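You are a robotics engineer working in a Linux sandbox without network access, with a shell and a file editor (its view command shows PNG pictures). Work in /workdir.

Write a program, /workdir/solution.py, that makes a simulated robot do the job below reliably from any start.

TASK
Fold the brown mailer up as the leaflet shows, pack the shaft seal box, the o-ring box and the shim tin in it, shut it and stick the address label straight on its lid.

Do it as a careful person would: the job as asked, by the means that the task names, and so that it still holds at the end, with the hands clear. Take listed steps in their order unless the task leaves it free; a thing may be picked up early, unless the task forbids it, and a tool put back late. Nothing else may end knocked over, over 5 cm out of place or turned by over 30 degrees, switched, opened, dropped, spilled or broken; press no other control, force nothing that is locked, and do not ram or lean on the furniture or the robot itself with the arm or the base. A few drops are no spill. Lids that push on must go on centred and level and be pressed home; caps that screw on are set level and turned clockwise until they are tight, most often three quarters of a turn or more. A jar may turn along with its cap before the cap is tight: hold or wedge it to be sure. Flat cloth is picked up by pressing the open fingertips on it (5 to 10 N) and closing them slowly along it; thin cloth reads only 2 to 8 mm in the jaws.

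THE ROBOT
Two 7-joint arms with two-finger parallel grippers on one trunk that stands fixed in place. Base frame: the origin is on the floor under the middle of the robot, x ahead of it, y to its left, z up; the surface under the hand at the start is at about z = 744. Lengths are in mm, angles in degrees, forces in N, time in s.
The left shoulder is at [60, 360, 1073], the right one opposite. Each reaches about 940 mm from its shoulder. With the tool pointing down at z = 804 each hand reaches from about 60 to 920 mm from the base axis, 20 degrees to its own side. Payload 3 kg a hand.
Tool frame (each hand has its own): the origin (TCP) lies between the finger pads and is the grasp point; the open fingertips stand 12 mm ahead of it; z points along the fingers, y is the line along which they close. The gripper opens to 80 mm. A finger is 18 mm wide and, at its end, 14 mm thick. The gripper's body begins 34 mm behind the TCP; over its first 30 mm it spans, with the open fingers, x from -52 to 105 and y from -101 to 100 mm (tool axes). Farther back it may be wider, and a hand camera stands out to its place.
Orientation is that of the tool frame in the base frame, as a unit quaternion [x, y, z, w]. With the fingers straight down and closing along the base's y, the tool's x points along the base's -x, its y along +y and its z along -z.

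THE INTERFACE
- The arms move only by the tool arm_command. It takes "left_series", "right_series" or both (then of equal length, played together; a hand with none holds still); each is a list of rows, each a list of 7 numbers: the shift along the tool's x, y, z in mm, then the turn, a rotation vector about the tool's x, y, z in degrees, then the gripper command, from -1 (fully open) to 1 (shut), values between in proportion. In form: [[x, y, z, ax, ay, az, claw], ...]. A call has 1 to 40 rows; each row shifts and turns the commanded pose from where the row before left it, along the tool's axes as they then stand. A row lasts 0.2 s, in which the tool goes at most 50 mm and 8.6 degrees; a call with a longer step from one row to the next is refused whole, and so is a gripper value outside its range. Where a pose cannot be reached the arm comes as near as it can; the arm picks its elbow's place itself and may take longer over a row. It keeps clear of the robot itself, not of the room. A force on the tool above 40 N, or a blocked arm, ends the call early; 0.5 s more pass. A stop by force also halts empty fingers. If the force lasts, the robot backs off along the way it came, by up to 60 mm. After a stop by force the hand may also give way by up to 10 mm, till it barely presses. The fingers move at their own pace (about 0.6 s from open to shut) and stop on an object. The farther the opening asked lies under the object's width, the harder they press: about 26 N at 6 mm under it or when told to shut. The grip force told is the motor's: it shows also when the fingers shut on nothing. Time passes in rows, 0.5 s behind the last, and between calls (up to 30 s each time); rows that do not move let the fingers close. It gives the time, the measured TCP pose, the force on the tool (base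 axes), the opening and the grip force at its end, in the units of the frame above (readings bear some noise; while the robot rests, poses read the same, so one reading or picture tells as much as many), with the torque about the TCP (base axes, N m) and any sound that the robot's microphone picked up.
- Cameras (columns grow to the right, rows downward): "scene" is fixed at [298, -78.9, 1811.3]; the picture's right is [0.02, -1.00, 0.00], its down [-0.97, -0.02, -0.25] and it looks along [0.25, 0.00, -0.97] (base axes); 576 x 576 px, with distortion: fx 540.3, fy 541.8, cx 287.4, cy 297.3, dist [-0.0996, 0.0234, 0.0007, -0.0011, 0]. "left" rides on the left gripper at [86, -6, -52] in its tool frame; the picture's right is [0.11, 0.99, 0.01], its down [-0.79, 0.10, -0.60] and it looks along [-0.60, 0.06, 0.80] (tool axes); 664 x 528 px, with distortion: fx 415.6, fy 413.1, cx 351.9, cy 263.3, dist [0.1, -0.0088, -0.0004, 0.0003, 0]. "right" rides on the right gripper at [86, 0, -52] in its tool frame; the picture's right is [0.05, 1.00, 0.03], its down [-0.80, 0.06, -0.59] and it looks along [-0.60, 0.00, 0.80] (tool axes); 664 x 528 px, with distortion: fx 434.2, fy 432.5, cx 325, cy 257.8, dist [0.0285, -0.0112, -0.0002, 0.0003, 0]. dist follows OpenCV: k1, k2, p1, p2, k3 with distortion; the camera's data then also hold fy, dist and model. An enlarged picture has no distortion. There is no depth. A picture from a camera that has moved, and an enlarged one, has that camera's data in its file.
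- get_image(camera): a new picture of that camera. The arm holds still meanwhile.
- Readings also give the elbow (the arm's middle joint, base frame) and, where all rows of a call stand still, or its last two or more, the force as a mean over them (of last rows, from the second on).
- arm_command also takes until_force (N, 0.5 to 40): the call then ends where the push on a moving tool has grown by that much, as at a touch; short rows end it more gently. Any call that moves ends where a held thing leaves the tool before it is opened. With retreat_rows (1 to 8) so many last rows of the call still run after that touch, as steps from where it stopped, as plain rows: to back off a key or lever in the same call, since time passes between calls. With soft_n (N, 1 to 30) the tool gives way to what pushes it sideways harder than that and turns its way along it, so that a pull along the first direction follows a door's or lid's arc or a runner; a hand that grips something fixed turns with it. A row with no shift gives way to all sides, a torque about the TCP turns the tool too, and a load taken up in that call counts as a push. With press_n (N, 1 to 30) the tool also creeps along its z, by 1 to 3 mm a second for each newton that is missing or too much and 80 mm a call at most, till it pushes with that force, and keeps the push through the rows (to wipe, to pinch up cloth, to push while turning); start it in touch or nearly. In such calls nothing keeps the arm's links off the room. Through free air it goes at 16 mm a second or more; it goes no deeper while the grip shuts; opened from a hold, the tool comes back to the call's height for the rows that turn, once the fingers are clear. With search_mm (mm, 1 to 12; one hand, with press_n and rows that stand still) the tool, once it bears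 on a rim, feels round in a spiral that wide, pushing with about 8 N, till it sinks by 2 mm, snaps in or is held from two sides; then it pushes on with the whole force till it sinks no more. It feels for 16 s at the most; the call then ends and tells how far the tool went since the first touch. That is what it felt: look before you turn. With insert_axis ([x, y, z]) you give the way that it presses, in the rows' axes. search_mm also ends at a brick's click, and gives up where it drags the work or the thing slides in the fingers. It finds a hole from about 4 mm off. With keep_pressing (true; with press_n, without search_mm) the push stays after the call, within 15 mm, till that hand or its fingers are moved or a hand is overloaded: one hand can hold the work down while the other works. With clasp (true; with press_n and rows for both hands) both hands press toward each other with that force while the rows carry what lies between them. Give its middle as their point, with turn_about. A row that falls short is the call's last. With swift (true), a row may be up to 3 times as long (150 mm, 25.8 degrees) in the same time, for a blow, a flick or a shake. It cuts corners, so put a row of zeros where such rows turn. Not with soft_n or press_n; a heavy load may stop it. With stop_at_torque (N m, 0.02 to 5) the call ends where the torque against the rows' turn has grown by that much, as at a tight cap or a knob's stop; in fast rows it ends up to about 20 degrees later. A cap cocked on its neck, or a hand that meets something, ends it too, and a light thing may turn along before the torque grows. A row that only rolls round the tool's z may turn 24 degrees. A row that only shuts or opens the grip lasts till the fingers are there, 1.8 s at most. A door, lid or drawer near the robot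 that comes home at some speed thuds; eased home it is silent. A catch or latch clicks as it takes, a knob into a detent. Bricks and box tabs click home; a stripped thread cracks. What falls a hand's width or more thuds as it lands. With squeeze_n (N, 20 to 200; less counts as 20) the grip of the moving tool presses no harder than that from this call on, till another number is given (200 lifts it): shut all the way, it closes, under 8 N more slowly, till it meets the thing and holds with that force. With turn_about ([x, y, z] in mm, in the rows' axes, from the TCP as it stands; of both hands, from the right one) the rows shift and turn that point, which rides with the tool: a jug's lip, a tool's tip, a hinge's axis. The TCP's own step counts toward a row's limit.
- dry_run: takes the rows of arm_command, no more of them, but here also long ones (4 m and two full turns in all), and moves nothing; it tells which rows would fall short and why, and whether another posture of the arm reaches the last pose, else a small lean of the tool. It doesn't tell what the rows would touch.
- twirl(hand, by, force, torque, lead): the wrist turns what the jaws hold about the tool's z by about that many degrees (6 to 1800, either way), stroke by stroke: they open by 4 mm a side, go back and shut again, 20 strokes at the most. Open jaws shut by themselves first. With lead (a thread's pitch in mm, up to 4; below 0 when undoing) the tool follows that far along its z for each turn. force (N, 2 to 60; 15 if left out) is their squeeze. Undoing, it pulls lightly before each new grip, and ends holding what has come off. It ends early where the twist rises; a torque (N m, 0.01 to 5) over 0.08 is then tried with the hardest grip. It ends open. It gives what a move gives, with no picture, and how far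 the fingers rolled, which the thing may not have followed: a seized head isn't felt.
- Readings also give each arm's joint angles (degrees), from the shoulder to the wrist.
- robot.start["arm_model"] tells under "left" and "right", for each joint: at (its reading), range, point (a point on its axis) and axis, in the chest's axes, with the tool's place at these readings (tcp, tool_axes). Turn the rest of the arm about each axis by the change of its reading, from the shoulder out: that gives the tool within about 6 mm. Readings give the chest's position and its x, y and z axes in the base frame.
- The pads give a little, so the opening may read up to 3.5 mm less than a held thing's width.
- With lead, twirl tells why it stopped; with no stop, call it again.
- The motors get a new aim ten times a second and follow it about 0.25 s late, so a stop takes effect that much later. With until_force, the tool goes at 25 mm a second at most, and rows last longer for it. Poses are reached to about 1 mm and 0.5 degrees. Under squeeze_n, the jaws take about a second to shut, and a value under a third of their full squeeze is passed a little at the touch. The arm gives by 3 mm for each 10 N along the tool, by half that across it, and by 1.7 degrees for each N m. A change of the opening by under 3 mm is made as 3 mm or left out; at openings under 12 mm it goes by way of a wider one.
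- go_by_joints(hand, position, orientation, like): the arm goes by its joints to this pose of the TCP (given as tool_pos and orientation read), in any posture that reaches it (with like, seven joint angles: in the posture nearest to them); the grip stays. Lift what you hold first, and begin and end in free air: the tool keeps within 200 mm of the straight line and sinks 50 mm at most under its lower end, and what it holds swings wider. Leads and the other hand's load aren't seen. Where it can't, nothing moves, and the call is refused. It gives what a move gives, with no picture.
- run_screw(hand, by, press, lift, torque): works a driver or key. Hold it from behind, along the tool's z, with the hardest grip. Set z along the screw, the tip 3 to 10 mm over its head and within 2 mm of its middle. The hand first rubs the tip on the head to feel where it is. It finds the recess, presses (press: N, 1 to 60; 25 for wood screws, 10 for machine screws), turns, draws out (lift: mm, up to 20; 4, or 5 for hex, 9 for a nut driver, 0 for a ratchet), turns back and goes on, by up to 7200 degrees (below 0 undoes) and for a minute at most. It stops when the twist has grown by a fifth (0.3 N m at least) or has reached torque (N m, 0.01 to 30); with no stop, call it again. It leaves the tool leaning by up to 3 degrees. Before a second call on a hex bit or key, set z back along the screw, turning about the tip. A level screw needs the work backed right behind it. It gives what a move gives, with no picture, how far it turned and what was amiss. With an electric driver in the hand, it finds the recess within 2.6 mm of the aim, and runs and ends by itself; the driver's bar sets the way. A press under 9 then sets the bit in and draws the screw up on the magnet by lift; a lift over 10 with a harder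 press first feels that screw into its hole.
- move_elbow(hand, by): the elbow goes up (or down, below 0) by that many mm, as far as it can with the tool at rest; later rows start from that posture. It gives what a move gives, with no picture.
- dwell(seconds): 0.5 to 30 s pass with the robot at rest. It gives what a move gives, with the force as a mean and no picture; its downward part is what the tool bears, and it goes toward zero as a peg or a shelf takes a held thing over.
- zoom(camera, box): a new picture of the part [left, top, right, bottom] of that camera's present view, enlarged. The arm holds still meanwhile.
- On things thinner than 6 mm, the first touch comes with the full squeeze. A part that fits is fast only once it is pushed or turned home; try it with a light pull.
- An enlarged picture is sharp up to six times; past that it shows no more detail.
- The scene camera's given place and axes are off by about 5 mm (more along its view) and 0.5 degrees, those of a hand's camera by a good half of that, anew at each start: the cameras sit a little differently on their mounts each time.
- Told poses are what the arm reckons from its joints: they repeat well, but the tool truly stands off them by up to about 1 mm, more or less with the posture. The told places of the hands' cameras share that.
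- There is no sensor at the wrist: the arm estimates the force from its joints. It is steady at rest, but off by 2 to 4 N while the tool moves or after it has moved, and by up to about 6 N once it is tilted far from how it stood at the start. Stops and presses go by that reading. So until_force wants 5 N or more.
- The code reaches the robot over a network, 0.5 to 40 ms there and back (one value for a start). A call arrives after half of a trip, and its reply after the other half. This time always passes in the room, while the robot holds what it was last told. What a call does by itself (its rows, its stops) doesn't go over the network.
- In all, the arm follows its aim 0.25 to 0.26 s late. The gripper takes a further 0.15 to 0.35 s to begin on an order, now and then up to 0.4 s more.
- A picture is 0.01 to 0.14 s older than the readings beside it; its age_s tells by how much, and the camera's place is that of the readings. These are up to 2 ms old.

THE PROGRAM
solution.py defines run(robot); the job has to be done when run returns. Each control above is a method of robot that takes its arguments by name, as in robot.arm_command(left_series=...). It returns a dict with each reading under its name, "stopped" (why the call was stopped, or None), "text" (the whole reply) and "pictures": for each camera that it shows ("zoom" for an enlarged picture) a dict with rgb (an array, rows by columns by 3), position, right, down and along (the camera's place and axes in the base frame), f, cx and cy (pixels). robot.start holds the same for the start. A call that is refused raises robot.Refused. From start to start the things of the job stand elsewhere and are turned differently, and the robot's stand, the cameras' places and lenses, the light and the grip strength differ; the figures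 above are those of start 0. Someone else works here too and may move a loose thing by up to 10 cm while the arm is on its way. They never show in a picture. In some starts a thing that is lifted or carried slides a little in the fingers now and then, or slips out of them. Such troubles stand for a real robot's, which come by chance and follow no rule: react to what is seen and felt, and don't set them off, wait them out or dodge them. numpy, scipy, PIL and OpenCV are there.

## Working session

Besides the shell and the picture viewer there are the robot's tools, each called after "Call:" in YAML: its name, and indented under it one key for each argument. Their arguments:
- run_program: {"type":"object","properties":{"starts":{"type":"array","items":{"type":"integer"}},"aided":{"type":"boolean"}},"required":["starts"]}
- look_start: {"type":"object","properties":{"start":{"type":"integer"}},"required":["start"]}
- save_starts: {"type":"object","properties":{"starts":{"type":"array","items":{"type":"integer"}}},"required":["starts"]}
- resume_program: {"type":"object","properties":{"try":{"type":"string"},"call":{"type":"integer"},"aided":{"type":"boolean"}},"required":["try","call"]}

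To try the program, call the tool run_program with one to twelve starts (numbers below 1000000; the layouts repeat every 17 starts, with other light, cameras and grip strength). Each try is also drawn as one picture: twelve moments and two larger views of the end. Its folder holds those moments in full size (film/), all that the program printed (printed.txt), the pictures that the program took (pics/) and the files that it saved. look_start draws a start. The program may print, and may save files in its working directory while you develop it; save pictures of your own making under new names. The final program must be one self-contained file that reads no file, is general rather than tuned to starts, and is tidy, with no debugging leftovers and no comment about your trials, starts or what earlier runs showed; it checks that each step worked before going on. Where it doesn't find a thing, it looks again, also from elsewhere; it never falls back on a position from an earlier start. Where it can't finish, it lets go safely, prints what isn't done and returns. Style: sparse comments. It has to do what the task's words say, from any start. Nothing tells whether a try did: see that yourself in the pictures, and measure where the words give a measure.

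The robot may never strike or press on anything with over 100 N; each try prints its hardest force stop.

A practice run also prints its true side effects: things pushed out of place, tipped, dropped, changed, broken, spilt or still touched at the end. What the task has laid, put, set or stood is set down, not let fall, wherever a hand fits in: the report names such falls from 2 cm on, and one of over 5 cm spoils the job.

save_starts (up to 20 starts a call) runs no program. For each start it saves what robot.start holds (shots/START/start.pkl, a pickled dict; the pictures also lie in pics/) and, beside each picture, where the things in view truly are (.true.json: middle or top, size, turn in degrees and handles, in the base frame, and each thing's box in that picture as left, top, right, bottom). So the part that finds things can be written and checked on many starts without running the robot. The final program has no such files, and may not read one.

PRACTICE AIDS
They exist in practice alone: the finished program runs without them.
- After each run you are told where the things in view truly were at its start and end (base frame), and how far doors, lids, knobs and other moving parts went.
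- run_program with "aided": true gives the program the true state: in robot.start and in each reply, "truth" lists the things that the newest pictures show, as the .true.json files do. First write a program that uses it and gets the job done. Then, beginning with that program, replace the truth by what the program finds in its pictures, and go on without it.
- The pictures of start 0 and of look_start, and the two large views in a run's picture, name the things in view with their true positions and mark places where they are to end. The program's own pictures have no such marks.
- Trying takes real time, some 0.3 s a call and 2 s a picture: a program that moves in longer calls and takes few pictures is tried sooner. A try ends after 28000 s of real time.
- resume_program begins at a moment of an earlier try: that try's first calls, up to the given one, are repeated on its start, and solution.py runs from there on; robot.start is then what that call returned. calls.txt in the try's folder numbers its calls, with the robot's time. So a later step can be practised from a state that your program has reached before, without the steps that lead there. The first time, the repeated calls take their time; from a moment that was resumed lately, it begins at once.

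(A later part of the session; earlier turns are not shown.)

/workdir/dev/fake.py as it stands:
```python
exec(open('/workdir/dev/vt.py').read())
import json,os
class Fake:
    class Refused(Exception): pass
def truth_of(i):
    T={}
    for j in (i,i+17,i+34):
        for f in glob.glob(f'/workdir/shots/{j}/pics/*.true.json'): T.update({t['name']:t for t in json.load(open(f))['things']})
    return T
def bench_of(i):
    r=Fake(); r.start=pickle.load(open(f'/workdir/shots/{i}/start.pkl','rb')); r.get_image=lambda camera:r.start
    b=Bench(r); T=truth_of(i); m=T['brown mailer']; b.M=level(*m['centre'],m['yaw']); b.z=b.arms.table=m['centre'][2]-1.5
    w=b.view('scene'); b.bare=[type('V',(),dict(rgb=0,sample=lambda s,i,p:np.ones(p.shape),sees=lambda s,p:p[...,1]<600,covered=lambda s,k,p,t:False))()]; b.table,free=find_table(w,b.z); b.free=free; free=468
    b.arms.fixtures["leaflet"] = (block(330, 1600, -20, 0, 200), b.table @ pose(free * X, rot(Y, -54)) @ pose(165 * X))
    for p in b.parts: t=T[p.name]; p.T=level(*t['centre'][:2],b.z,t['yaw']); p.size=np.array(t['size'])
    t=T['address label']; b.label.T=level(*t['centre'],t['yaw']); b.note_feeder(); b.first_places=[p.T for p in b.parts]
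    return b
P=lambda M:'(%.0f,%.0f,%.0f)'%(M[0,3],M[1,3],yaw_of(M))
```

```bash
cd /workdir && cat src/e_bench.py
```

```text
# ---------------------------------------------------------------- the bench

class Thing:
    """A part or the label: its size and, once it is found, the pose of the middle of its underside."""

    def __init__(self, name, colour, size, spread, period):
        self.name, self.colour, self.spread, self.period = name, colour, spread, period
        self.size = self.usual = np.array(size, float)
        self.T = self.grip = None

    def outline(self, size, T):
        length, width, height = size
        if self.period:
            return [(block(length, width, 0, height), T)]
        return [(disc(0.87 * width, -0.2, 0), up(T, height))]

    def body(self):
        length, width, height = self.size
        return [(block(length, width, 0, height, 20) if self.period else disc(width, 0, height), self.T)]

    def find(self, views, around, span, behind=(), lift=0.3):
        """Looks for it within `span` of a point of the surface that it lies on; the first view leads."""
        top = self.size[2] * Z
        yaws = np.arange(0, self.period or 1, 10)
        best = 0.5
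        for score, guess in search(views[0], self.colour, self.outline(self.size, pose(-top)), around + top,
                                   span, yaws, 2, 8 if self.period else 4, 5):
            x, share, count = fit(views, self.colour, lambda x: self.outline(x[4:], level(*x[:4])),
                                  np.r_[guess[:3] - top, guess[3], self.usual], np.r_[9, 9, lift, 15, self.spread],
                                  (8, 5, 3, 2), behind)
            if score > 0.1 and count > 25 and share > best and (np.abs(x[4:] - self.usual) < 10).all():
                best, self.T, self.size = share, level(*x[:4]), x[4:]
            if best > 0.75:
                break
        return best > 0.5


class Bench:
    """What is known of the work place, and the ways to look at it and to get about in it."""

    MIDDLE, SPAN = np.array([580.0, 50, 0]), (420, 650)

    def __init__(self, robot):
        self.robot, self.arms = robot, Arms(robot)
        self.mounts = {camera: np.zeros(6) for camera in ("scene", *HANDS)}
        self.white = {}
        self.scene = View("scene", robot.start["pictures"]["scene"], np.zeros(6), np.zeros((0, 4)))
        self.z, self.M, self.table = 744.0, None, None
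        self.folds = {name: 0.0 for name in list(PANELS)[1:]}
        self.doubtful = {}  # the ranges of folds that may be far from where they were last seen
        self.parts = [Thing("o-ring box", greenness, (69, 45, 17), (4, 3, 0.7), 180),
                      Thing("shaft seal box", purpleness, (51, 51, 18), (3, 3, 0.7), 90),
                      Thing("shim tin", tinness, (47, 47, 17), (3, 3, 0.7), 0)]
        self.loose, self.carried = list(self.parts), None
        self.label = Thing("address label", paleness, (60, 85, 0.2), (0.7, 0.7, 0.001), 180)

    def mailer(self):
        return [] if self.M is None else mailer_body(self.M, self.folds)

    def part_bodies(self, but=None):
        return [slab for part in self.loose if part.T is not None and part is not but for slab in part.body()]

    def screens(self):
        return self.mailer() + [self.arms.fixtures["leaflet"]]

    def depth(self, points):
        return apply(inv(self.table), points)[..., 0]

    # Looking

    def view(self, camera, around=None, radius=290):
        if camera == "scene" and around is not None:
            uv = self.scene.project(around + radius * np.vstack([np.eye(3), -X, -Y]) * [1, 1, 0.7])
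            side = min(np.ptp(uv, axis=0).max() + 10, self.scene.size.min())
            corner = np.clip((uv.min(0) + uv.max(0) - side) / 2, 0, self.scene.size - side).astype(int)
            box = np.r_[corner, corner + int(side)].tolist()
            picture = self.robot.zoom(camera=camera, box=box)["pictures"]["zoom"]
        else:
            picture = self.robot.get_image(camera=camera)["pictures"][camera]
        view = View(camera, picture, self.mounts[camera], np.vstack([self.arms.balls(h)[0] for h in HANDS]))
        if camera in self.white:
            view.rgb /= self.white[camera]
        else:
            self.balance(view)
        return view

    def balance(self, view):
        bare = np.array([(x, y, self.z) for x in range(440, 740, 12) for y in range(-250, 600, 12)])
        colour = view.usual_colour(bare[~view.covered(self.mailer(), bare, True)])
        self.white[view.camera] = self.white.get(view.camera, 1) * colour
        view.rgb /= colour

    def overview(self):
        for h in HANDS:
            s = OUTWARD[h]
            self.travel(h, hand((480, 480 * s, 1070), (-0.8, 0.6 * s)))
        self.arms.move({h: [hand((200, 760 * s, 1070), (-0.34, 0.94 * s))] for h, s in OUTWARD.items()})
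        view = self.view("scene")
        self.arms.move({h: [hand((480, 480 * s, 1070), (-0.5, 0.87 * s))] for h, s in OUTWARD.items()})
        return view

    def search_mailer(self, view):
        (score, x), = search(view, brownness, mailer_body(pose(), self.folds), self.MIDDLE + (self.z + 1.5) * Z,
                             np.add(self.SPAN, 100), np.arange(-180, 180, 4), 5, 20)
        return level(*x) if score > 0.35 else None

    def fit_mailer(self, views, M, folds):
        names = list(self.folds)

        def build(x):
            return mailer_body(level(x[0], x[1], self.z + 1.5, x[2]), dict(zip(names, x[3:])))

        spread = [3 if abs(folds[name]) > 3 else 0.6 for name in names]
        x, share, count = fit(views, brownness, build, [*M[:2, 3], yaw_of(M), *folds.values()], [20, 20, 10, *spread],
                              behind=[*self.part_bodies(), *self.arms.fixtures.values()])
        return share * min(1, count / 80), level(x[0], x[1], self.z + 1.5, x[2]), dict(zip(names, x[3:]))

    def explain(self, views, M, folds, doubtful):
        """Fits the mailer with these folds, and again if other angles of the doubtful ones look likelier."""
        first = share, M, folds = self.fit_mailer(views, M, folds)
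        for name, (low, high) in doubtful.items():
            angle = scan(views, M, folds, name, np.r_[folds[name], np.arange(low, high, 4)])
            if abs(angle - folds[name]) > 5:
                folds = {**folds, name: angle}
        second = first if folds is first[2] else self.fit_mailer(views, M, folds)
        return second if second[0] > share - 0.015 else first

    def look(self, *mishaps):
        """Brings the mailer's pose and folds up to date; each mishap gives other folds that it may have."""
        views = [self.view(camera, apply(self.M, (0, 60, 0))) for camera in self.mounts]
        fits = [self.explain(views, self.M, {**self.folds, **other}, self.doubtful) for other in ({}, *mishaps)]
        if max(found[0] for found in fits) < 0.75:
            views.append(self.view("scene"))
            loose = {name: (angle - 40, angle + 41) for name, angle in self.folds.items() if abs(angle) > 3}
            for start in (fits[0][1], self.search_mailer(views[-1])):
                if start is not None:
                    fits.append(self.explain(views, start, self.folds, {**loose, **self.doubtful}))
        share, M, folds = max(fits, key=lambda found: found[0])
        if share < 0.45:
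            raise Trouble("the mailer is not seen as expected")
        self.M, self.doubtful = M, {}
        self.folds.update(folds)

    def gaze(self, point, camera, lean, distance):
        """A hand pose from which its camera looks at the point."""
        return hand(point, camera, lean * unit(camera), (86 - 0.5 * distance, 0, 0.866 * distance - 52))

    def peer(self, h, point, camera, lean, distance):
        """A view of the point from a hand that leans about so, as far as that is easy."""
        changes = np.arange(-30, 31, 10)
        poses = np.array([self.gaze(point, camera, lean + change, distance) for change in changes])
        self.travel(h, poses[np.argmin(self.arms.strain({h: poses}, {h: 80})[0] + np.abs(changes) / 10)], 80)
        return self.view(h)

    def ready(self, h):
        centre = self.MIDDLE + self.z * Z if self.M is None else apply(self.M, (0, 40, 30))
        return self.gaze(np.r_[max(centre[0], 520), centre[1:]], (-0.2, OUTWARD[h]), 22, 500)

    def stand_back(self):
        for h in HANDS:
            self.travel(h, self.ready(h), 80)

    def survey(self):
        wide = self.overview()
        self.M = self.search_mailer(wide)
        for h in HANDS:
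            if self.M is None:
                self.M = self.search_mailer(self.peer(h, self.MIDDLE + self.z * Z, (0, OUTWARD[h]), -10, 560))
                self.travel(h, self.ready(h))
        if self.M is None:
            raise Trouble("the blank is not found")
        self.balance(wide)
        self.calibrate(wide)
        self.table, free = find_table(wide, self.z)
        self.arms.fixtures["leaflet"] = (block(330, 1600, -20, 0, 200),
                                         self.table @ pose(free * X, rot(Y, -54)) @ pose(165 * X))
        self.bare = [wide, self.peer("left", (590, 490, self.z), (-0.7, 0.7), -25, 480)]
        self.stand_back()
        for part in self.parts:
            if not part.find([wide], self.MIDDLE + self.z * Z, self.SPAN, self.screens()):
                self.hunt(part, 0)
        if not self.label.find([wide], self.MIDDLE + (self.z + 75) * Z, self.SPAN, self.screens()):
            self.hunt(self.label, 75)
        ends = [wide.plan(self.label.T, np.arange(-40, 41, 5), way * np.arange(55, 90, 5))[0] for way in (1, -1)]
        if np.median(ends[0]) > np.median(ends[1]):
            self.label.T = self.label.T @ level(0, 0, 0, 180)
        self.note_feeder()
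        self.first_places = [part.T for part in self.parts]

    def note_feeder(self):
        self.arms.fixtures["feeder"] = (block(122, 122, -75, 2, 50), self.label.T @ pose(39 * Y))
        self.arms.fixtures["label"] = (block(60, 85, -5, 2, 50), self.label.T)

    def calibrate(self, wide):
        """Feels the table's height and fits each camera's offset on its mount to views of the flat blank."""
        centre = apply(self.M, (0, 60, 0))
        self.stand_back()
        views = [wide] + [self.view(camera, centre) for camera in self.mounts]
        for h, s in OUTWARD.items():
            for camera, lean, distance in (((-1, 0), -20, 380), ((0, s), -10, 280), ((0.9, 0.44 * s), -15, 340)):
                views.append(self.peer(h, centre, camera, lean, distance))
            self.travel(h, self.ready(h))

        def mounts(x):
            return dict(zip(self.mounts, x[4:].reshape(3, 6)))

        def adjust(M, leeway):
            x, share, _ = fit(views, brownness, lambda x: mailer_body(level(*x[:4]), {}),
                              np.r_[M[:3, 3], yaw_of(M), np.zeros(18)],
                              np.r_[20, 20, leeway, 10, np.repeat([6, 0.5, 3, 0.3, 3, 0.3], 3)], (20, 10, 4, 2, 2),
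                              mounts=mounts)
            require(share > 0.8, "the views of the blank do not agree")
            self.M, self.mounts = level(*x[:4]), mounts(x)
            self.z = self.arms.table = x[2] - 1.5

        adjust(self.M, 20)
        spot = hand(apply(self.M, (0, 90, 1.5)), (-1, -1))
        self.travel("right", up(spot, 50), 0)
        rise = self.arms.feel({"right": spot})["right"]
        self.arms.go("right", up(spot, 50), mm=10)
        self.travel("right", self.ready("right"), 80)
        adjust(up(self.M, rise), 0.05)

    def hunt(self, thing, height):
        """Looks for a thing all over the table, with one camera after the other."""
        middle = self.MIDDLE + (self.z + height) * Z
        if thing.find([self.overview()], middle, self.SPAN, self.screens()):
            return
        for h, x, y in (("left", -120, 300), ("left", 130, 300), ("left", -50, 0), ("right", -20, -320)):
            view = self.peer(h, middle + [x, y, 0], (-1, OUTWARD[h]), -20, 400)
            found = thing.find([view], middle, self.SPAN, self.screens())
            self.travel(h, self.ready(h))
            if found:
                return
        raise Trouble(f"the {thing.name} is not found")

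    # Getting about

    def travel(self, h, goal, gap=None, mm=45, tries=3):
        """Takes a hand to a pose in free air, round whatever is in the way."""
        arms, body = self.arms, self.mailer() + self.part_bodies()
        gap = arms.gap[h] if gap is None else gap

        def escape():
            return (any(arms.unwind(h, T, body) for T in (arms.aim[h], shift(arms.aim[h], 40, 0, 120), self.ready(h)))
                    or arms.unwind(h, self.ready(h), body, stretch=45))

        if arms.chain[h].slack(arms.joints(h)) < 0:
            escape()
        start, ways = arms.aim[h], []
        lifts = [(0, 0), (0, 50), (50, 0), (50, 50), (0, 110), (110, 0)]
        lifts += [(z - np.array([start[2, 3], goal[2, 3]])).clip(0)
                  for z in (max(start[2, 3], goal[2, 3]), self.z + 170, self.z + 290)]
        for rise, fall in lifts:
            a, b = up(start, rise), up(goal, fall)
            ways += [[a, b, goal], [a, *arms.chain[h].curve(arms.joints(h), a, b), b, goal]]
        for rise, fall in lifts[-3:]:
            ways += [[shift(start, x, y * OUTWARD[h], rise), shift(goal, x, y * OUTWARD[h], fall), goal]
                     for x, y in ((60, 0), (-40, 80))]
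        ways += [[self.ready(h), goal], [a, self.ready(h), b, goal]]
        ways = [[T for before, T in zip([start] + way, way) if not np.allclose(T, before)] or [goal] for way in ways]
        ways += [[back(start, 50)] + way for way in ways]
        try:
            arms.go(h, arms.choose(h, ways, max(gap, arms.gap[h]), body), gap=gap, mm=mm)
        except OutOfReach:
            if tries == 1 or not escape():
                raise
            self.travel(h, goal, gap, mm, tries - 1)
        arms.swing_elbow(h, goal)
        arms.unwind(h, goal, body)

    def footprint(self, frames):
        """Points on the mailer at each of the frames. Once both sides stand, its lid needs room to swing back."""
        folds = {**self.folds, "lid": -80, "tuck": 70} if self.folds["rim", -1] > 75 else self.folds
        points = np.vstack([apply(T, slab.edge[::7]) for slab, T in mailer_body(pose(), folds)])
        return np.array([np.c_[apply(M, points), np.zeros(len(points))] for M in frames])

    def rate(self, places, moments):
        """How awkward the moments are with the mailer at each place; the worse places are only rated in part."""
        outline = self.footprint(places)
        floor = np.array([self.depth(apply(M, PANELS["floor"][3].corners)).min() for M in places])
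        room = clearance(outline, self.arms.fixtures.values())
        cost = ((25 - room).clip(0) / 4) ** 2 + 6 * (8 - room).clip(0) + ((20 - floor).clip(0) / 6) ** 2
        cost += 1.5 * sum(clearance(outline, part.body()) < 30 for part in self.loose)
        strain, pending = np.zeros(len(places)), np.ones((len(moments), len(places)), bool)
        while (due := pending & (cost + strain < (cost + strain).min() + 12)).any():
            k = due.sum(1).argmax()
            tools = {h: places[due[k]] @ T for h, T in moments[k][0].items()}
            strain[due[k]] = np.hypot(strain[due[k]], self.arms.strain(tools, moments[k][1])[0])
            pending[k] &= ~due[k]
        return cost + strain

    def best_place(self, moments, places=None):
        if places is None:
            places = [level(x, y, self.z + 1.5, yaw) for x in range(380, 640, 30) for y in range(-110, 340, 30)
                      for yaw in range(-120, -59, 15)] + [self.M]
        places = np.array(places)
        cost = self.rate(places, moments)
        cost += [np.linalg.norm(M[:3, 3] - self.M[:3, 3]) / 100 + (wrap(yaw_of(M) + 90) / 20) ** 2
                 + max(0, M[1, 3] - 220) / 12 - 2 * np.allclose(M, self.M) for M in places]
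        return places[cost.argmin()], cost.min()

    def route(self, goal):
        """Poses along which the mailer slides to the goal, clear of the fixtures and on the table."""
        middle = pose(50 * Y)
        a, b = (self.M @ middle)[:3, 3], (goal @ middle)[:3, 3]
        turn = wrap(yaw_of(goal) - yaw_of(self.M))
        best = (np.inf, None)
        for bulge in [(x, y, 0) for x in range(-90, 91, 30) for y in range(-60, 151, 30)]:
            length = np.linalg.norm(b - a) + 2 * np.linalg.norm(bulge)
            if 0.03 * length > best[0]:
                continue
            frames = [level(*(a + t * (b - a) + np.sin(np.pi * t) * np.array(bulge)),
                            yaw_of(self.M) + turn * t * t * (3 - 2 * t)) @ inv(middle)
                      for t in np.linspace(0, 1, 4 + int(length / 25 + abs(turn) / 6))]
            room = clearance(self.footprint(frames), self.arms.fixtures.values())
            wanted = np.minimum(min(35, room[-1]), room[0] + 4 * np.arange(len(room)))
            brink = 95 - self.depth([apply(M, 50 * Y) for M in frames]).min()
            cost = max(0, (wanted - room).max()) + max(0, brink) + 0.03 * length
            if cost < best[0]:
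                best = (cost, frames)
        return np.array(best[1])

    # Handling the parts

    def grasp(self, part, leans):
        """The easiest grip on a part: its cost, the hand's pose, the part's width and the opening."""
        turns = {180: (0, 180), 90: (0, 90, 180, 270), 0: range(0, 360, 20)}[part.period]
        options = []
        choices = [(turn, lean) for turn in turns for lean in leans]
        tools = np.array([part.T @ hand((part.size[2] - 8) * Z, cs(turn), np.multiply(lean, cs(turn)))
                          for turn, lean in choices])
        for (turn, lean), T, strain in zip(choices, tools, self.arms.strain({"left": up(tools, 80)}, {"left": 80})[0]):
            width = part.size[0 if part.period and turn % 180 else 1]
            awkward = strain + abs(lean) - T[:3, 0] @ [-1.5, 1, 0]
            for play in (16, 9):
                room = clearance(hand_balls(T[None], width + play), self.mailer() + self.part_bodies(part))[0]
                options.append((awkward + max(0, 6 - room) ** 2 - play / 4, T, width, min(80, width + play)))
        return min(options, key=lambda option: option[0])

    def pick(self, part, leans=(0,)):
        """Grips a part, unless the mailer leaves no room for the hand; tells whether it did."""
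        arms, h, still = self.arms, "left", False
        self.travel("right", self.ready("right"), 80)
        for looks_left in (4, 3, 2, 1, 0):
            _, T, width, gap = self.grasp(part, leans)
            if clearance(hand_balls(np.array([T, up(T, 50)]), gap), self.mailer()).min() < -3:
                return False
            if still or not looks_left:
                break
            self.travel(h, up(T, 80), 80)
            was = part.T[:3, 3] * [1, 1, 0] + self.z * Z
            if part.find([self.view(h)], was, (170, 170), self.screens()):
                still = np.linalg.norm(part.T[:3, 3] - was) < 15
            else:
                self.hunt(part, 0)
        self.travel(h, up(T, 80), gap)
        arms.go(h, up(T, 20))
        arms.go(h, T, mm=7)
        arms.go(h, gap=0, rest=6, squeeze_n=20)
        if abs(arms.width(h) + 1.5 - width) > 5:
            raise Trouble(f"the {part.name} is not gripped")
        self.carried, part.grip = part, inv(part.T) @ T
        return True

    def bring(self, way, **how):
        part, width = self.carried, self.arms.width("left")
        self.arms.go("left", way, **how)
        if self.arms.width("left") < width - 6:
            self.release()
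            raise Slipped(f"the {part.name} slipped out")

    def release(self):
        self.arms.go("left", gap=self.arms.width("left") + 9, rest=3, squeeze_n=200)
        self.carried = None

    def set_down(self, goal):
        part = self.carried
        start, end = self.arms.aim["left"], goal @ part.grip
        swept = np.c_[np.linspace(start[:2, 3], end[:2, 3], 20), np.tile([self.z + 60, 45], (20, 1))]
        height = max(start[2, 3], end[2, 3] + (30 if clearance(swept[None], self.mailer())[0] > 0 else 90))
        self.bring([up(T, height - T[2, 3]) for T in (start, end)] + [up(end, 10)], mm=25)
        self.bring(up(end, 0.5), mm=4)
        self.release()
        part.T = goal
        self.arms.go("left", up(end, 70), mm=25)

    def make_room(self, balls, margin):
        """Moves the parts that lie near the balls to free spots on the left."""
        balls = balls.reshape(1, -1, 4)
        unmoved, leans = list(self.loose), (0, 14, -14)
        while blocking := [part for part in unmoved if clearance(balls, part.body())[0] < margin]:
            part = min(blocking, key=lambda part: self.grasp(part, leans)[0])
            unmoved.remove(part)
            if self.pick(part, leans):
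                self.set_down(self.free_spot(part, balls[0], margin))

    def free_spot(self, part, balls, margin):
        spots = np.array([(x, y, self.z) for x in range(320, 800, 20) for y in range(200, 600, 20)])
        spots = spots[self.depth(spots) > 75]
        rings = np.vstack([np.c_[r * np.transpose(cs(np.arange(0, 360, 20))), np.zeros(18)] for r in (35, 70)])
        patch = spots[:, None] + rings
        known = [(Slab([(-60, -60), (60, -60), (60, 60), (-60, 60)], 0, 30, 50), T) for T in self.first_places]
        free = np.zeros(patch.shape[:2], bool)
        for view in self.bare:
            tint = np.log(view.sample(view.rgb, patch))
            plain = (np.abs(tint[..., 1]) < 0.5) & (tint[..., 2] - tint[..., 0] < 0.15)
            free |= view.sees(patch) & (plain | view.covered(known, patch, True))
        cost = 150.0 * (~free).sum(1)
        around = np.c_[spots + 9 * Z, np.full(len(spots), 45)][:, None]
        room = apart(around, balls[None, balls[:, 2] - balls[:, 3] < self.z + 20 + margin])
        cost += 20 * (margin + 5 - room).clip(0) - np.minimum(room, 140) - 0.3 * spots[:, 1]
        cost += 20 * (32 - clearance(around, self.part_bodies(part) + list(self.arms.fixtures.values()))).clip(0)
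        cost += 0.3 * np.linalg.norm(spots - part.T[:3, 3], axis=1)
        carrying = [[pose(t * (spot - part.T[:3, 3])) @ self.arms.aim["left"] for spot in spots] for t in (0.5, 1)]
        for tools in (*carrying, [hand(spot + 50 * Z, (-1, 1)) for spot in spots]):
            cost += 10 * self.arms.strain({"left": tools}, {"left": 80})[0]
        return pose(spots[cost.argmin()], part.T[:3, :3])

    def clear_for(self, route, moments, margin=20):
        hands = [hand_balls((route[-1] @ T)[None], gaps[h])[0] for poses, gaps in moments for h, T in poses.items()]
        outline = self.footprint(route).reshape(-1, 4) + [0, 0, 0, margin - 15]
        shade = [(*apply(route[-1], (x, y, 0)), 100) for x in (-55, 55) for y in range(-20, 161, 45)]
        self.make_room(np.vstack([outline, shade, *hands]), 15)


class Crew:
    """Both hands at work on one side of the mailer: 1 for its right, -1 for its left."""

    def __init__(self, bench, side):
        self.bench, self.side = bench, side
        self.hands = HANDS[::-side]
        self.held = None

    def play(self, script):
        for role, way, how in script:
            if role is None:
                self.bench.look()
                continue
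            how = dict(how)
            frame = self.held if role == HOLDER and self.held is not None else self.bench.M
            way = None if way is None else frame @ mirrored(way, self.side)
            if how.pop("free", False):
                self.held = None
            if how.pop("far", False):
                self.bench.travel(self.hands[role], way[0], **how)
            else:
                self.bench.arms.go(self.hands[role], way, **how)

    def approach(self, grip):
        return key_moments([hold(back(grip, 50), gap=70)], self.side)

    def reach_cost(self, grip):
        return self.bench.rate(self.bench.M[None], self.approach(grip))[0]

    def take(self, grip, script, later=(), press=0, **bent):
        """Takes the mailer at grip() and carries it to where the script and some later moments are easiest."""
        bench, partner = self.bench, Crew(self.bench, -self.side)
        if self.reach_cost(grip()) > partner.reach_cost(grip()) + 16:
            partner.take(grip, [], self.approach(grip()), **bent)
            partner.play(leave(partner.grip))
            bench.doubtful.update({name: (60, 95) for name in bent})
        moments = key_moments([hold(grip(), gap=0)] + script, self.side)
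        place, _ = bench.best_place([*moments, *self.approach(grip()), *later])
        bench.clear_for(bench.route(place), moments)
        self.carry(grip, place)
        bench.folds.update(bent)
        self.play([hold(up(self.grip, -press)), LOOK])

    def carry(self, grip, place):
        bench, holder = self.bench, self.hands[HOLDER]
        self.rest(WORKER)
        self.play([hold(back(grip(), 50), gap=70, far=True), LOOK])
        self.grip, self.front = grip(), bench.folds["front"]
        self.play([hold([back(self.grip, 50), self.grip], mm=25), hold(gap=0, rest=3)])
        if not 1 < bench.arms.width(holder) < 14:
            raise Trouble("the mailer's wall is not gripped")
        self.held = bench.M
        if np.abs(np.concatenate(step(bench.M, place))).max() > 5:
            tools = bench.route(place) @ mirrored(self.grip, self.side)
            bench.arms.go(holder, [*up(tools, 3), tools[-1]], mm=12, deg=3)
            self.held = bench.M = place
            self.rest(WORKER)

    def rest(self, role):
        self.bench.travel(self.hands[role], self.bench.ready(self.hands[role]), 80)

    @contextmanager
    def folding(self, expected, *mishaps):
        """Afterwards, stands back and measures the folds; `expected` gives each one's usual angle and its range."""
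        try:
            yield
        finally:
            self.bench.doubtful.update({name: angles[1:] for name, angles in expected.items() if angles[1:]})
        self.bench.folds.update({name: angles[0] for name, angles in expected.items()})
        for role in (WORKER, HOLDER)[:1 if self.held is not None else 2]:
            self.rest(role)
        self.bench.look(*mishaps)
```

```bash
cd /workdir && cut -c1-170 runs/095_start137/log.txt; cat dev/rep.py; cat dev/pics.py
```

```text
[0] #0 t0 
  #51 feel -0.0 z737.2/737.5
  #58 find o-ring box False 
  #67 find o-ring box False 
  #70 find o-ring box False 
[1] #79 t116 (283,-22,-4) z737.2
  #79 route (491,108,-174) -> (384,-47,-84)
  #88 aside shaft seal box (461,313,80) -> (460,520,80)
  #92 !! there is no way to slide the blank
  #97 !! there is no way to slide the blank
  #102 !! there is no way to slide the blank
NOT DONE
end #104 t150 cpu 18 real 150
exec(open('/workdir/dev/kin.py').read().split("if __name__")[0])
def restore(run,n):
    d=pickle.load(open(f'/workdir/runs/{run}/looks.pkl','rb')); S=[s for s in d['ik'] if s['n']==n][0]
    b=bench_of(int(run.split('start')[1])%17); R=b.robot
    R.start={**R.start,**S['reading'],**S['start']}; b.arms=Arms(R)
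    for k in ('mounts','white','z','M','table','folds','first_places'): setattr(b,k,S[k])
    for t,(T,size) in zip(b.parts+[b.label],S['things']): t.T,t.size=T,size
    b.loose=[p for p,l in zip(b.parts,S['loose']) if l]; b.arms.__dict__.update(S['arms'])
    b.arms.fixtures={k:(Slab(c[:,:2],c[:,2].min(),c[:,2].max(),50),T) for k,(c,T) in S['fix'].items()}
    return b
def show(b,h,path):
    A=b.arms; q,m,p=A.chain[h].follow(A.joints(h),path)
    room=A.room(h,A.chain[h].balls(q,80,path),b.mailer())
    for i,(T,a,e) in enumerate(zip(path,q,m)): print(i,I(T[:3,3]),I(a),'%.0f'%e,'room %.0f'%room[i],'P'*(i in p))
import sys,cv2,glob,numpy as np
# pics.py cols width run n n n run n ...
cols,w=int(sys.argv[1]),int(sys.argv[2]); ims=[]
for a in sys.argv[3:]:
    if 'start' in a: run=a; continue
    im=cv2.imread(glob.glob(f'/workdir/runs/{run}/pics/{int(a):03d}_*.png')[0]); im=cv2.resize(im,(w,im.shape[0]*w//im.shape[1]),interpolation=cv2.INTER_AREA); cv2.putText(im,a,(4,16),0,.55,(0,255,255),1); ims.append(im)
h=max(i.shape[0] for i in ims); ims=[np.vstack([i,np.zeros((h-i.shape[0],w,3),np.uint8)]) for i in ims]
while len(ims)%cols: ims.append(0*ims[0])
cv2.imwrite('/workdir/tmp/a.png',np.vstack([np.hstack(ims[r:r+cols]) for r in range(0,len(ims),cols)]))
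```

```bash
cd /workdir && cat dev/kin.py; cat dev/kall.sh; cat dev/hook.py
```

```text
exec(open('/workdir/dev/fake.py').read())
import traceback; V=os.environ.get('V'); exec(os.environ.get('PRE',''))
def I(v): return '('+','.join('%d'%round(x) for x in v)+')'
def raw(c,q,p):
    o=[]
    for T in p: (q,),(m,)=c.solve([T],q,3); o.append((q,m))
    return map(np.array,zip(*o))
def sim(i,last=99):
    b=bench_of(i); r=b.robot; A=b.arms; rd=dict(r.start); out=[]; st=dict(slack=99,room=99,rows=0,miss=0,m2=0); hold_w=[3]
    def put(h,q):
        T=A.chain[h].forward(q[None])[0][0]; rd[h+'_joint angles']=q; rd[h+'_tool_pos']=T[:3,3]; rd[h+'_orientation']=Rotation.from_matrix(T[:3,:3]).as_quat()
    def cmd(**k):
        rd.update(stopped=None,text='',heard='click')
        paths={}
        for h in HANDS:
            if h+'_series' in k:
                T=A.aim[h]; p=[]
                for row in k[h+'_series']: T=T@nudge(np.array(row[:6])); p.append(T)
                paths[h]=p
        pass
        for h,p in paths.items():
            q,m=raw(A.chain[h],A.joints(h),p); put(h,q[-1]); sl=A.chain[h].slack(q); j=sl.argmin(); L=inv(b.M)@p[j]
            if sl[j]<st['slack']: st['slack']=sl[j]; st['sw']='%s%s%s z%s q%s M%s'%(h[0],'T'*('travel' in [f.name for f in traceback.extract_stack()]),I(L[:3,3]),I(10*L[:2,2]),I(q[j]),P(b.M))
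            st['miss']=max(st['miss'],m.max())
            T2=A.chain[h].forward(q)[0]; m=np.array([np.linalg.norm(np.concatenate(step(a,c))*[1,1,1,5,5,5]) for a,c in zip(T2,p)])
            if m.max()>st['m2']:
                j=m.argmax(); st['m2']=m.max(); L=inv(b.M)@p[j]; fr=[f.name for f in traceback.extract_stack()]
                st['what']='%s%s %s cam%s z%s q%s'%(h[0],'T' if 'travel' in fr else '',I(L[:3,3]),I(10*L[:2,0]),I(10*L[:2,2]),I(q[j]))
            rd[h+'_grip_width']=max(A.gap[h],hold_w[0] if h=='left' else 3)
        st['rows']+=len(p)+2.5
        return dict(rd)
    def gbj(hand,position,orientation,like): put(hand,np.array(like)); out.append('J'); return dict(rd)
    def me(hand,by):
        c=A.chain[hand]; q=A.joints(hand); T,Pp,Ax=c.forward(q[None]); T=T[0]; goal=Pp[0,3,2]+by; st['el']=st.get('el',0)+1
        for k in range(60):
            Tq,Pp,Ax=c.forward(q[None]); n=np.linalg.svd(np.dstack([np.cross(Ax,Tq[:,None,:3,3]-Pp)/300,Ax])[0].T)[2][-1]
            qs=np.array([q,q+4*n,q-4*n]); j=np.abs(c.forward(qs)[1][:,3,2]-goal).argmin()
            if j==0 or (qs[j]>c.high).any() or (qs[j]<c.low).any(): break
            q=c.solve([T],qs[j],3)[0][0]
        if V=='e': out.append('\n e%s %.0f %s->%s'%(hand[0],by,I(A.joints(hand)),I(q)))
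        put(hand,q); return dict(rd)
    rng=np.random.default_rng(i+int(os.environ.get('SEED',0))*100)
    def look(*a): b.M=b.M@level(*rng.normal(0,1.5,2),0,rng.normal(0,.5)); b.folds['front']+=rng.normal(0,1)*(60<b.folds['front']<80)
    r.move_elbow=me; A.feel=lambda t:(A.move({h:[T] for h,T in t.items()}),dict.fromkeys(t,0))[1]
    r.arm_command=cmd; r.go_by_joints=gbj; b.look=look; b.view=lambda *a:None
    def find(t,views,around,span,behind=(),lift=.3):
        if lift>=1 and np.linalg.norm(around[:2]-b.M[:2,3])<40: t.T=pose(around,b.M[:3,:3])
        return True
    Thing.find=find; globals()['fit']=lambda *a,**k:(np.zeros(len(a[3])),1,99)
    og=b.grasp
    def grasp(p,l): o=og(p,l); hold_w[0]=o[2]; return o
    b.grasp=grasp; osd=b.release
    def sd(*a): osd(*a); hold_w[0]=3; out.append('a')
    omr=b.make_room
    def mr(balls,margin):
        omr(balls,margin); c=min([clearance(balls.reshape(1,-1,4),p.body())[0] for p in b.loose]+[99])
        if c<margin: out.append(' LEFT%.0f '%c)
    b.make_room=mr; opk=b.pick
    def pk(p,*a):
        o=opk(p,*a)
        if not o: out.append('HEM')
        return o
    b.pick=pk
    b.release=sd; orr=b.route
    def route(g): return orr(g)
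    obp=b.best_place
    def bp(*a):
        o=obp(*a)
        if o[1]>25 or V: out.append(' c%.0f%s'%(o[1],P(o[0])))
        return o
    b.best_place=bp; osw=A.sweep
    def sw(paths):
        balls,room=osw(paths); j=room.argmin()
        if room[j]<st['room']:
            st['room']=room[j]; who='arms'
            for h in paths:
                for k,f in A.fixtures.items():
                    if clearance(balls[h][j:j+1],[f])[0]<=room[j]+1e-6: who=k+str(int(np.argmin(f[0].distance(apply(inv(f[1]),balls[h][j,:,:3]))-balls[h][j,:,3])))
            st['who']=who+('T' if 'travel' in [f.name for f in traceback.extract_stack()] else '')+''.join(h[0]+I((inv(b.M)@(paths[h][j] if h in paths else A.aim[h]))[:3,3]) for h in HANDS)
        return balls,room
    A.sweep=sw
    b.route=route; b.overview(); b.stand_back()
    def survey(b):
        for h,s in OUTWARD.items():
            for a in (((-1, 0), -20, 380), ((0, s), -10, 280), ((0.9, 0.44 * s), -15, 340)): b.peer(h,apply(b.M,(0,60,0)),*a)
            b.travel(h,b.ready(h))
        b.travel('right',hand(apply(b.M,(0,90,51.5)),(-1,-1)),0); b.stand_back(); b.peer("left", (590, 490, b.z), (-0.7, 0.7), -25, 480); b.stand_back()
    Bench.survey=survey
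    for k,(name,act,*d) in list(enumerate(plan(b)))[:last+1]:
        st.update(slack=99,room=99,miss=0,m2=0); out.append(f'.{k}')
        try: act(b,*d)
        except Trouble as e:
            out.append('FAIL %s %s'%(e,[(f.name,f.lineno) for f in traceback.extract_tb(e.__traceback__)][1:-2])+st['who']); break
        if st['m2']>4: out.append('\n    miss%.0f %s'%(st['m2'],st['what']))
        elif st['slack']<4: out.append('\n    sl %s'%st['sw'])
        if st['room']<5: out.append(' r%.0f %s '%(st['room'],st['who']))
    print(i,'t%.0f e%d'%(st['rows']/5,st.get('el',0)),''.join(out),flush=True)
if __name__=='__main__':
    for i in eval(sys.argv[1]): sim(i,int(sys.argv[2]) if len(sys.argv)>2 else 99)
#!/bin/bash
cd /workdir; export OMP_NUM_THREADS=1
python3 dev/kin.py "range(0,9)" $1 > tmp/k1.txt 2>&1 &
python3 dev/kin.py "range(9,17)" $1 > tmp/k2.txt 2>&1; wait; cat tmp/k1.txt tmp/k2.txt | cut -c1-330


# ======== development hook ========
import builtins, pickle, base64, traceback, time as _time
np.set_printoptions(precision=1, suppress=True, linewidth=250)
_log = open('log.txt', 'w'); _moves = open('moves.txt', 'w')
def print(*a):
    import sys
    if str(a[0]).startswith('Trying'): a = ('  #%d !!' % R.n, a[0].split(': ',1)[1], *[f.name for f in traceback.extract_tb(sys.exc_info()[2])][2:-2])
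    if str(a[0]).startswith('Not done'): a = ('NOT DONE',)
    builtins.print(*a, file=_log, flush=True)
    if '!!' in str(a[0]):
        FAILS.append(1)
        if len(FAILS) >= MAXFAIL: raise SystemExit
FAILS = []; MAXFAIL = 6
TN = {'front':'front wall','back':'back wall','lid':'lid','tuck':'tuck flap'}; SN = {'front':'F','back':'B','lid':'L','tuck':'T'}
for _s,_n in ((1,'right'),(-1,'left')):
    for a,b,c in (('front ear','front ear','fe'),('back ear','back ear','be'),('wing','lid wing','w'),('side','outer wall','s'),('rim','wall top','r'),('liner','inner wall','i')):
        TN[a,_s] = _n+' '+b; SN[a,_s] = c+_n[0].upper()
class Proxy:
    def __init__(s, robot):
        s.r = robot; s.start = dict(robot.start); s.Refused = robot.Refused; s.n = 0; s.truth = {}; s.t = 0; s.eat(robot.start)
    def eat(s, r):
        t = r.get('truth') or []
        for x in (t['things'] if isinstance(t, dict) else t): s.truth[x['name']] = {**x, 'n': s.n}
        s.t = r.get('time', s.t)
    def __getattr__(s, name):
        def call(**k):
            r = getattr(s.r, name)(**k); s.n += 1; s.eat(r)
            if r.get('heard') and 'click' not in r['heard']: print('  #%d heard' % s.n, r['heard'])
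            if r.get('stopped'): print('  #%d STOP' % s.n, r['stopped'].replace('stopped in ','').replace('the force on the tool passed its limit at ','').split('(the readings')[0].split(';')[0][:100])
            if 'out of reach' in r['text'] and name != 'move_elbow': print('  #%d SHORT' % s.n, [(h, I(r[h+'_joint angles']), r['text'].split(h+' hand out of reach')[1].split('\n')[0].split('(',1)[-1][-90:]) for h in HANDS if h+' hand out of reach' in r['text']])
            if 'left_tool_pos' in r:
                Mi = np.eye(4) if B.M is None else inv(B.M); o = ''
                for h in HANDS:
                    T = pose(r[h+'_tool_pos'], Rotation.from_quat(r[h+'_orientation']).as_matrix())
                    o += ' %s%s f%s g%.0f j%.0f' % (h[0].upper() if h+'_series' in k or k.get('hand')==h else h[0], I(apply(Mi@T, 12*Z)), I(Mi[:3,:3]@r[h+'_ft_force']), r[h+'_grip_width'], B.arms.chain[h].slack(np.array(r[h+'_joint angles'])))
                m = s.truth.get('brown mailer'); f = s.folds(s.n)
                if m and m['n']==s.n: o += ' M%s/%.0f t%s' % (I(apply(Mi, m['centre'])), wrap(m['yaw']+yaw_of(Mi)), m['tilt'])
                last = getattr(s, 'last', None) if 'last' in s.__dict__ else {}
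                o += ' ' + ' '.join('%s%.0f' % (SN[k], v) for k, v in f.items() if abs(v-last.get(k,0)) > 1.5)
                s.last = {**last, **{k:v for k,v in f.items() if abs(v-last.get(k,0)) > 1.5}}
                builtins.print('#%d %s%s' % (s.n, '' if name=='arm_command' else name, o), file=_moves, flush=True)
            return r
        return call
    def folds(s, since):
        return {k: s.truth['brown mailer '+v]['now'] for k, v in TN.items() if s.truth.get('brown mailer '+v, {'n':-9})['n'] >= since}
def I(v): return '(' + ','.join('%.0f' % x for x in v) + ')'
def say(w, *keys):
    A = B.arms; Mi = inv(B.M); f = R.folds(R.n)
    print(w, *['%s%s f%s g%.1f' % (h[0], apply(Mi@A.at(h), 12*Z), I(Mi[:3,:3]@A.reading[h+'_ft_force']), A.width(h)) for h in HANDS if h in keys], *['%s%.1f' % (SN[k], v) for k, v in f.items() if SN[k] in keys], A.reading.get('heard') or '')
def PM(M): return I([*M[:2,3], yaw_of(M)])
LOOKS = []; VIEWS = []
def wrap_method(cls, name):
    def deco(f):
        old = getattr(cls, name); setattr(cls, name, lambda self, *a, **k: f(old, self, *a, **k))
    return deco
@wrap_method(Bench, 'view')
def _(old, b, *a, **k):
    v = old(b, *a, **k); v.n = R.n; VIEWS.append(dict(n=R.n, camera=v.camera, mount=b.mounts[v.camera], white=b.white[v.camera], balls=v.balls, truth={k:t for k,t in R.truth.items() if not k.startswith('brown mailer ')})); return v
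@wrap_method(Bench, 'fit_mailer')
def _(old, b, *a, **k):
    r = old(b, *a, **k); b.shares.append(r[0]); return r
@wrap_method(Bench, 'look')
def _(old, b, *a):
    n0, v0, M0, f0, doubtful = R.n, len(VIEWS), b.M, dict(b.folds), dict(b.doubtful); b.shares = []
    try: old(b, *a)
    finally:
        tf = R.folds(n0); m = R.truth.get('brown mailer'); o = ''
        LOOKS.append(dict(n=n0, views=VIEWS[v0:], M=M0, folds=f0, doubtful=doubtful, z=b.z, true=tf, m=m, behind=[*b.part_bodies(), *b.arms.fixtures.values()][:0], result=(b.M, dict(b.folds))))
        if m and m['n'] >= n0:
            e = np.r_[apply(inv(b.M), m['centre'])[:2], wrap(m['yaw']-yaw_of(b.M))]
            if np.abs(e).max() > 1.5 or m['tilt']: o += ' ERR%s t%s' % (e, m['tilt'])
        mv = np.concatenate(step(M0, b.M))[[0,1,5]]
        if np.abs(mv).max() > 2: o += ' moved' + I(mv)
        for k, v in b.folds.items():
            bad = k in tf and abs(tf[k]-v) > (12 if k[0] in ('rim','liner') else 4)
            if k in (doubtful or {}) or bad: o += ' %s%.0f' % (SN[k], v) + ('/%.0f' % tf[k] if k in tf else '') + '!'*bool(bad)
        if o or min(b.shares or [0]) < 0.8: print('  #%d look %s%s' % (n0, ','.join('%.2f' % x for x in b.shares), o))
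@wrap_method(Thing, 'find')
def _(old, t, views, *a, **k):
    ok = old(t, views, *a, **k); tr = R.truth.get(t.name); o = ''
    if ok and tr:
        e = np.r_[apply(t.T, t.size[2]/2*Z) - tr['centre'], wrap(yaw_of(t.T)-tr['yaw'], t.period or 1e-3)]; es = t.size - tr['size']
        if np.abs(e).max() > 3 or np.abs(es[not t.period:]).max() > 3: o = 'err %s size %s' % (I(e), I(es))
    if o or not ok: print('  #%d find %s %s %s' % (R.n, t.name, ok, o))
    return ok
@wrap_method(Bench, 'route')
def _(old, b, goal):
    if PM(goal) != getattr(b, 'last_goal', ''): print('  #%d route %s -> %s' % (R.n, PM(b.M), PM(goal)))
    b.last_goal = PM(goal); return old(b, goal)
@wrap_method(Bench, 'free_spot')
def _(old, b, part, *a):
    T = old(b, part, *a); print('  #%d aside %s %s -> %s' % (R.n, part.name, PM(part.T), PM(T))); return T
_fit = fit
def fit(views, colour, *a, **k):
    r = _fit(views, colour, *a, **k)
    if colour is whiteness and len(r[0]) == 5: print('  #%d in hand' % R.n, r[0], '%.2f %d' % r[1:], B.label.grip[0], int(B.label.grip[1]))
    if colour is whiteness and len(r[0]) == 4: print('  #%d on lid' % R.n, r[0], '%.2f %d' % r[1:])
    return r
_press_home = press_home
def press_home(b):
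    try: _press_home(b)
    finally:
        m, l = R.truth.get('brown mailer'), R.truth.get('address label')
        print('  label', np.concatenate(step(b.M, b.label.T))[[0,1,5]], l and np.concatenate(step(level(*m['centre'], m['yaw']), level(*l['centre'], l['yaw'])))[[0,1,5]])
@wrap_method(Arms, 'feel')
def _(old, a, tools):
    r = old(a, tools); m = R.truth.get('brown mailer'); print('  #%d feel' % R.n, *['%.1f' % v for v in r.values()], 'z%.1f/%s' % (B.z, m and m['centre'][2]-1.5)); return r
IK = []; STEP = [0]
@wrap_method(Arms, 'play')
def _(old, a, paths, options):
    q0 = {h: a.joints(h) for h in paths}
    try: return old(a, paths, options)
    finally:
        if B.table is not None: IK.append({**dump(B), 'step': STEP[0], 'folds': dict(B.folds)})
def dump(b):
    S = {k: getattr(b, k, None) for k in ('mounts','white','z','M','table','folds','first_places')}
    S['lgrip'] = b.label.grip; S['things'] = [(t.T, t.size) for t in b.parts+[b.label]]; S['loose'] = [p in b.loose for p in b.parts]
    S['arms'] = dict(aim=dict(b.arms.aim), gap=dict(b.arms.gap), table=b.arms.table)
    S['fix'] = {k: (v[0].corners, v[1]) for k, v in b.arms.fixtures.items()}
    S['start'] = {k: R.start[k] for k in ('arm_model','chest position','chest axes')}; S['n'] = R.n
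    S['reading'] = {k: v for k, v in b.arms.reading.items() if k not in ('pictures','truth')}
    return S
_persist = persist
def persist(bench, name, *a):
    if name == 'let go': return _persist(bench, name, *a)
    i = [s[0] for s in _plan(bench)].index(name)
    print('[%d] #%d t%.0f' % (i, R.n, R.t), PM(bench.table)+' z%.1f' % bench.z if i==1 else '')
    pickle.dump({**dump(bench), 'step': i}, open('state_%d.pkl' % i, 'wb'))
    STEP[0] = i
    if i > LAST: raise SystemExit
    return _persist(bench, name, *a)
_plan, _run, _Bench = plan, run, Bench
def run(robot):
    global R, B, plan, Bench
    R = Proxy(robot); first = 0
    if STATE:
        S = pickle.loads(base64.b64decode(STATE)); R.n = S['n']; first = S['step']
        R.start = {**S['reading'], **R.start, **S['start']}; R.start['pictures'] = R.get_image(camera='scene')['pictures']
    B = _Bench(R); Bench = lambda robot: B; Bench.survey = _Bench.survey
    if STATE:
        for k in ('mounts','white','z','M','table','folds','first_places'): setattr(B, k, S[k])
        for t, (T, size) in zip(B.parts+[B.label], S['things']): t.T, t.size = T, size
        B.loose = [p for p, l in zip(B.parts, S['loose']) if l]; B.arms.__dict__.update(S['arms'])
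        B.arms.fixtures = {k: (Slab(c[:, :2], c[:,2].min(), c[:,2].max(), 50), T) for k, (c, T) in S['fix'].items()}
        B.bare = [B.view('scene')]; B.label.grip = S.get('lgrip') or label_reach(B)
    plan = lambda b: _plan(b)[first:]
    t0 = _time.time()
    try: _run(R)
    except SystemExit: pass
    except BaseException: print(traceback.format_exc()[-900:])
    print('end #%d t%.0f cpu %.0f real %.0f' % (R.n, R.t, _time.process_time(), _time.time()-t0))
    pickle.dump(dict(looks=LOOKS, views=VIEWS, ik=IK), open('looks.pkl', 'wb'))
```

```bash
cd /workdir && ls runs | grep -E "start(1|18|35|103|120)$"; for r in runs/*_start103 runs/*_start35 runs/*_start18; do echo $r; grep -m6 -E "route|^\[1\]|aside" $r/log.txt; done; ls runs/095_start137/pics | head -60 | tr '\n' ' '
```

```text
066_start1
080_start1
086_start103
runs/086_start103
[1] #47 t75 (283,-22,-4) z737.2
  #47 route (492,109,-174) -> (404,225,-104)
  #56 aside shaft seal box (460,314,80) -> (700,560,80)
  #69 aside o-ring box (638,330,119) -> (700,440,119)
  #82 aside shim tin (386,312,-0) -> (420,560,-0)
  #139 route (402,224,-103) -> (440,100,-90)
runs/*_start35
runs/*_start18
000_left.json 000_left.png 000_right.json 000_right.png 000_scene.json 000_scene.png 021_scene.json 021_scene.png 028_zoom.json 028_zoom.png 029_left.json 029_left.png 030_right.json 030_right.png 035_left.json 035_left.png 037_left.json 037_left.png 041_left.json 041_left.png 047_right.json 047_right.png 050_right.json 050_right.png 053_right.json 053_right.png 069_left.json 069_left.png 080_scene.json 080_scene.png 086_left.json 086_left.png 095_left.json 095_left.png 103_left.json 103_left.png 116_zoom.json 116_zoom.png 117_left.json 117_left.png 118_right.json 118_right.png 122_zoom.json 122_zoom.png 123_left.json 123_left.png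 124_right.json 124_right.png grep: runs/*_start35/log.txt: No such file or directory
grep: runs/*_start18/log.txt: No such file or directory
```

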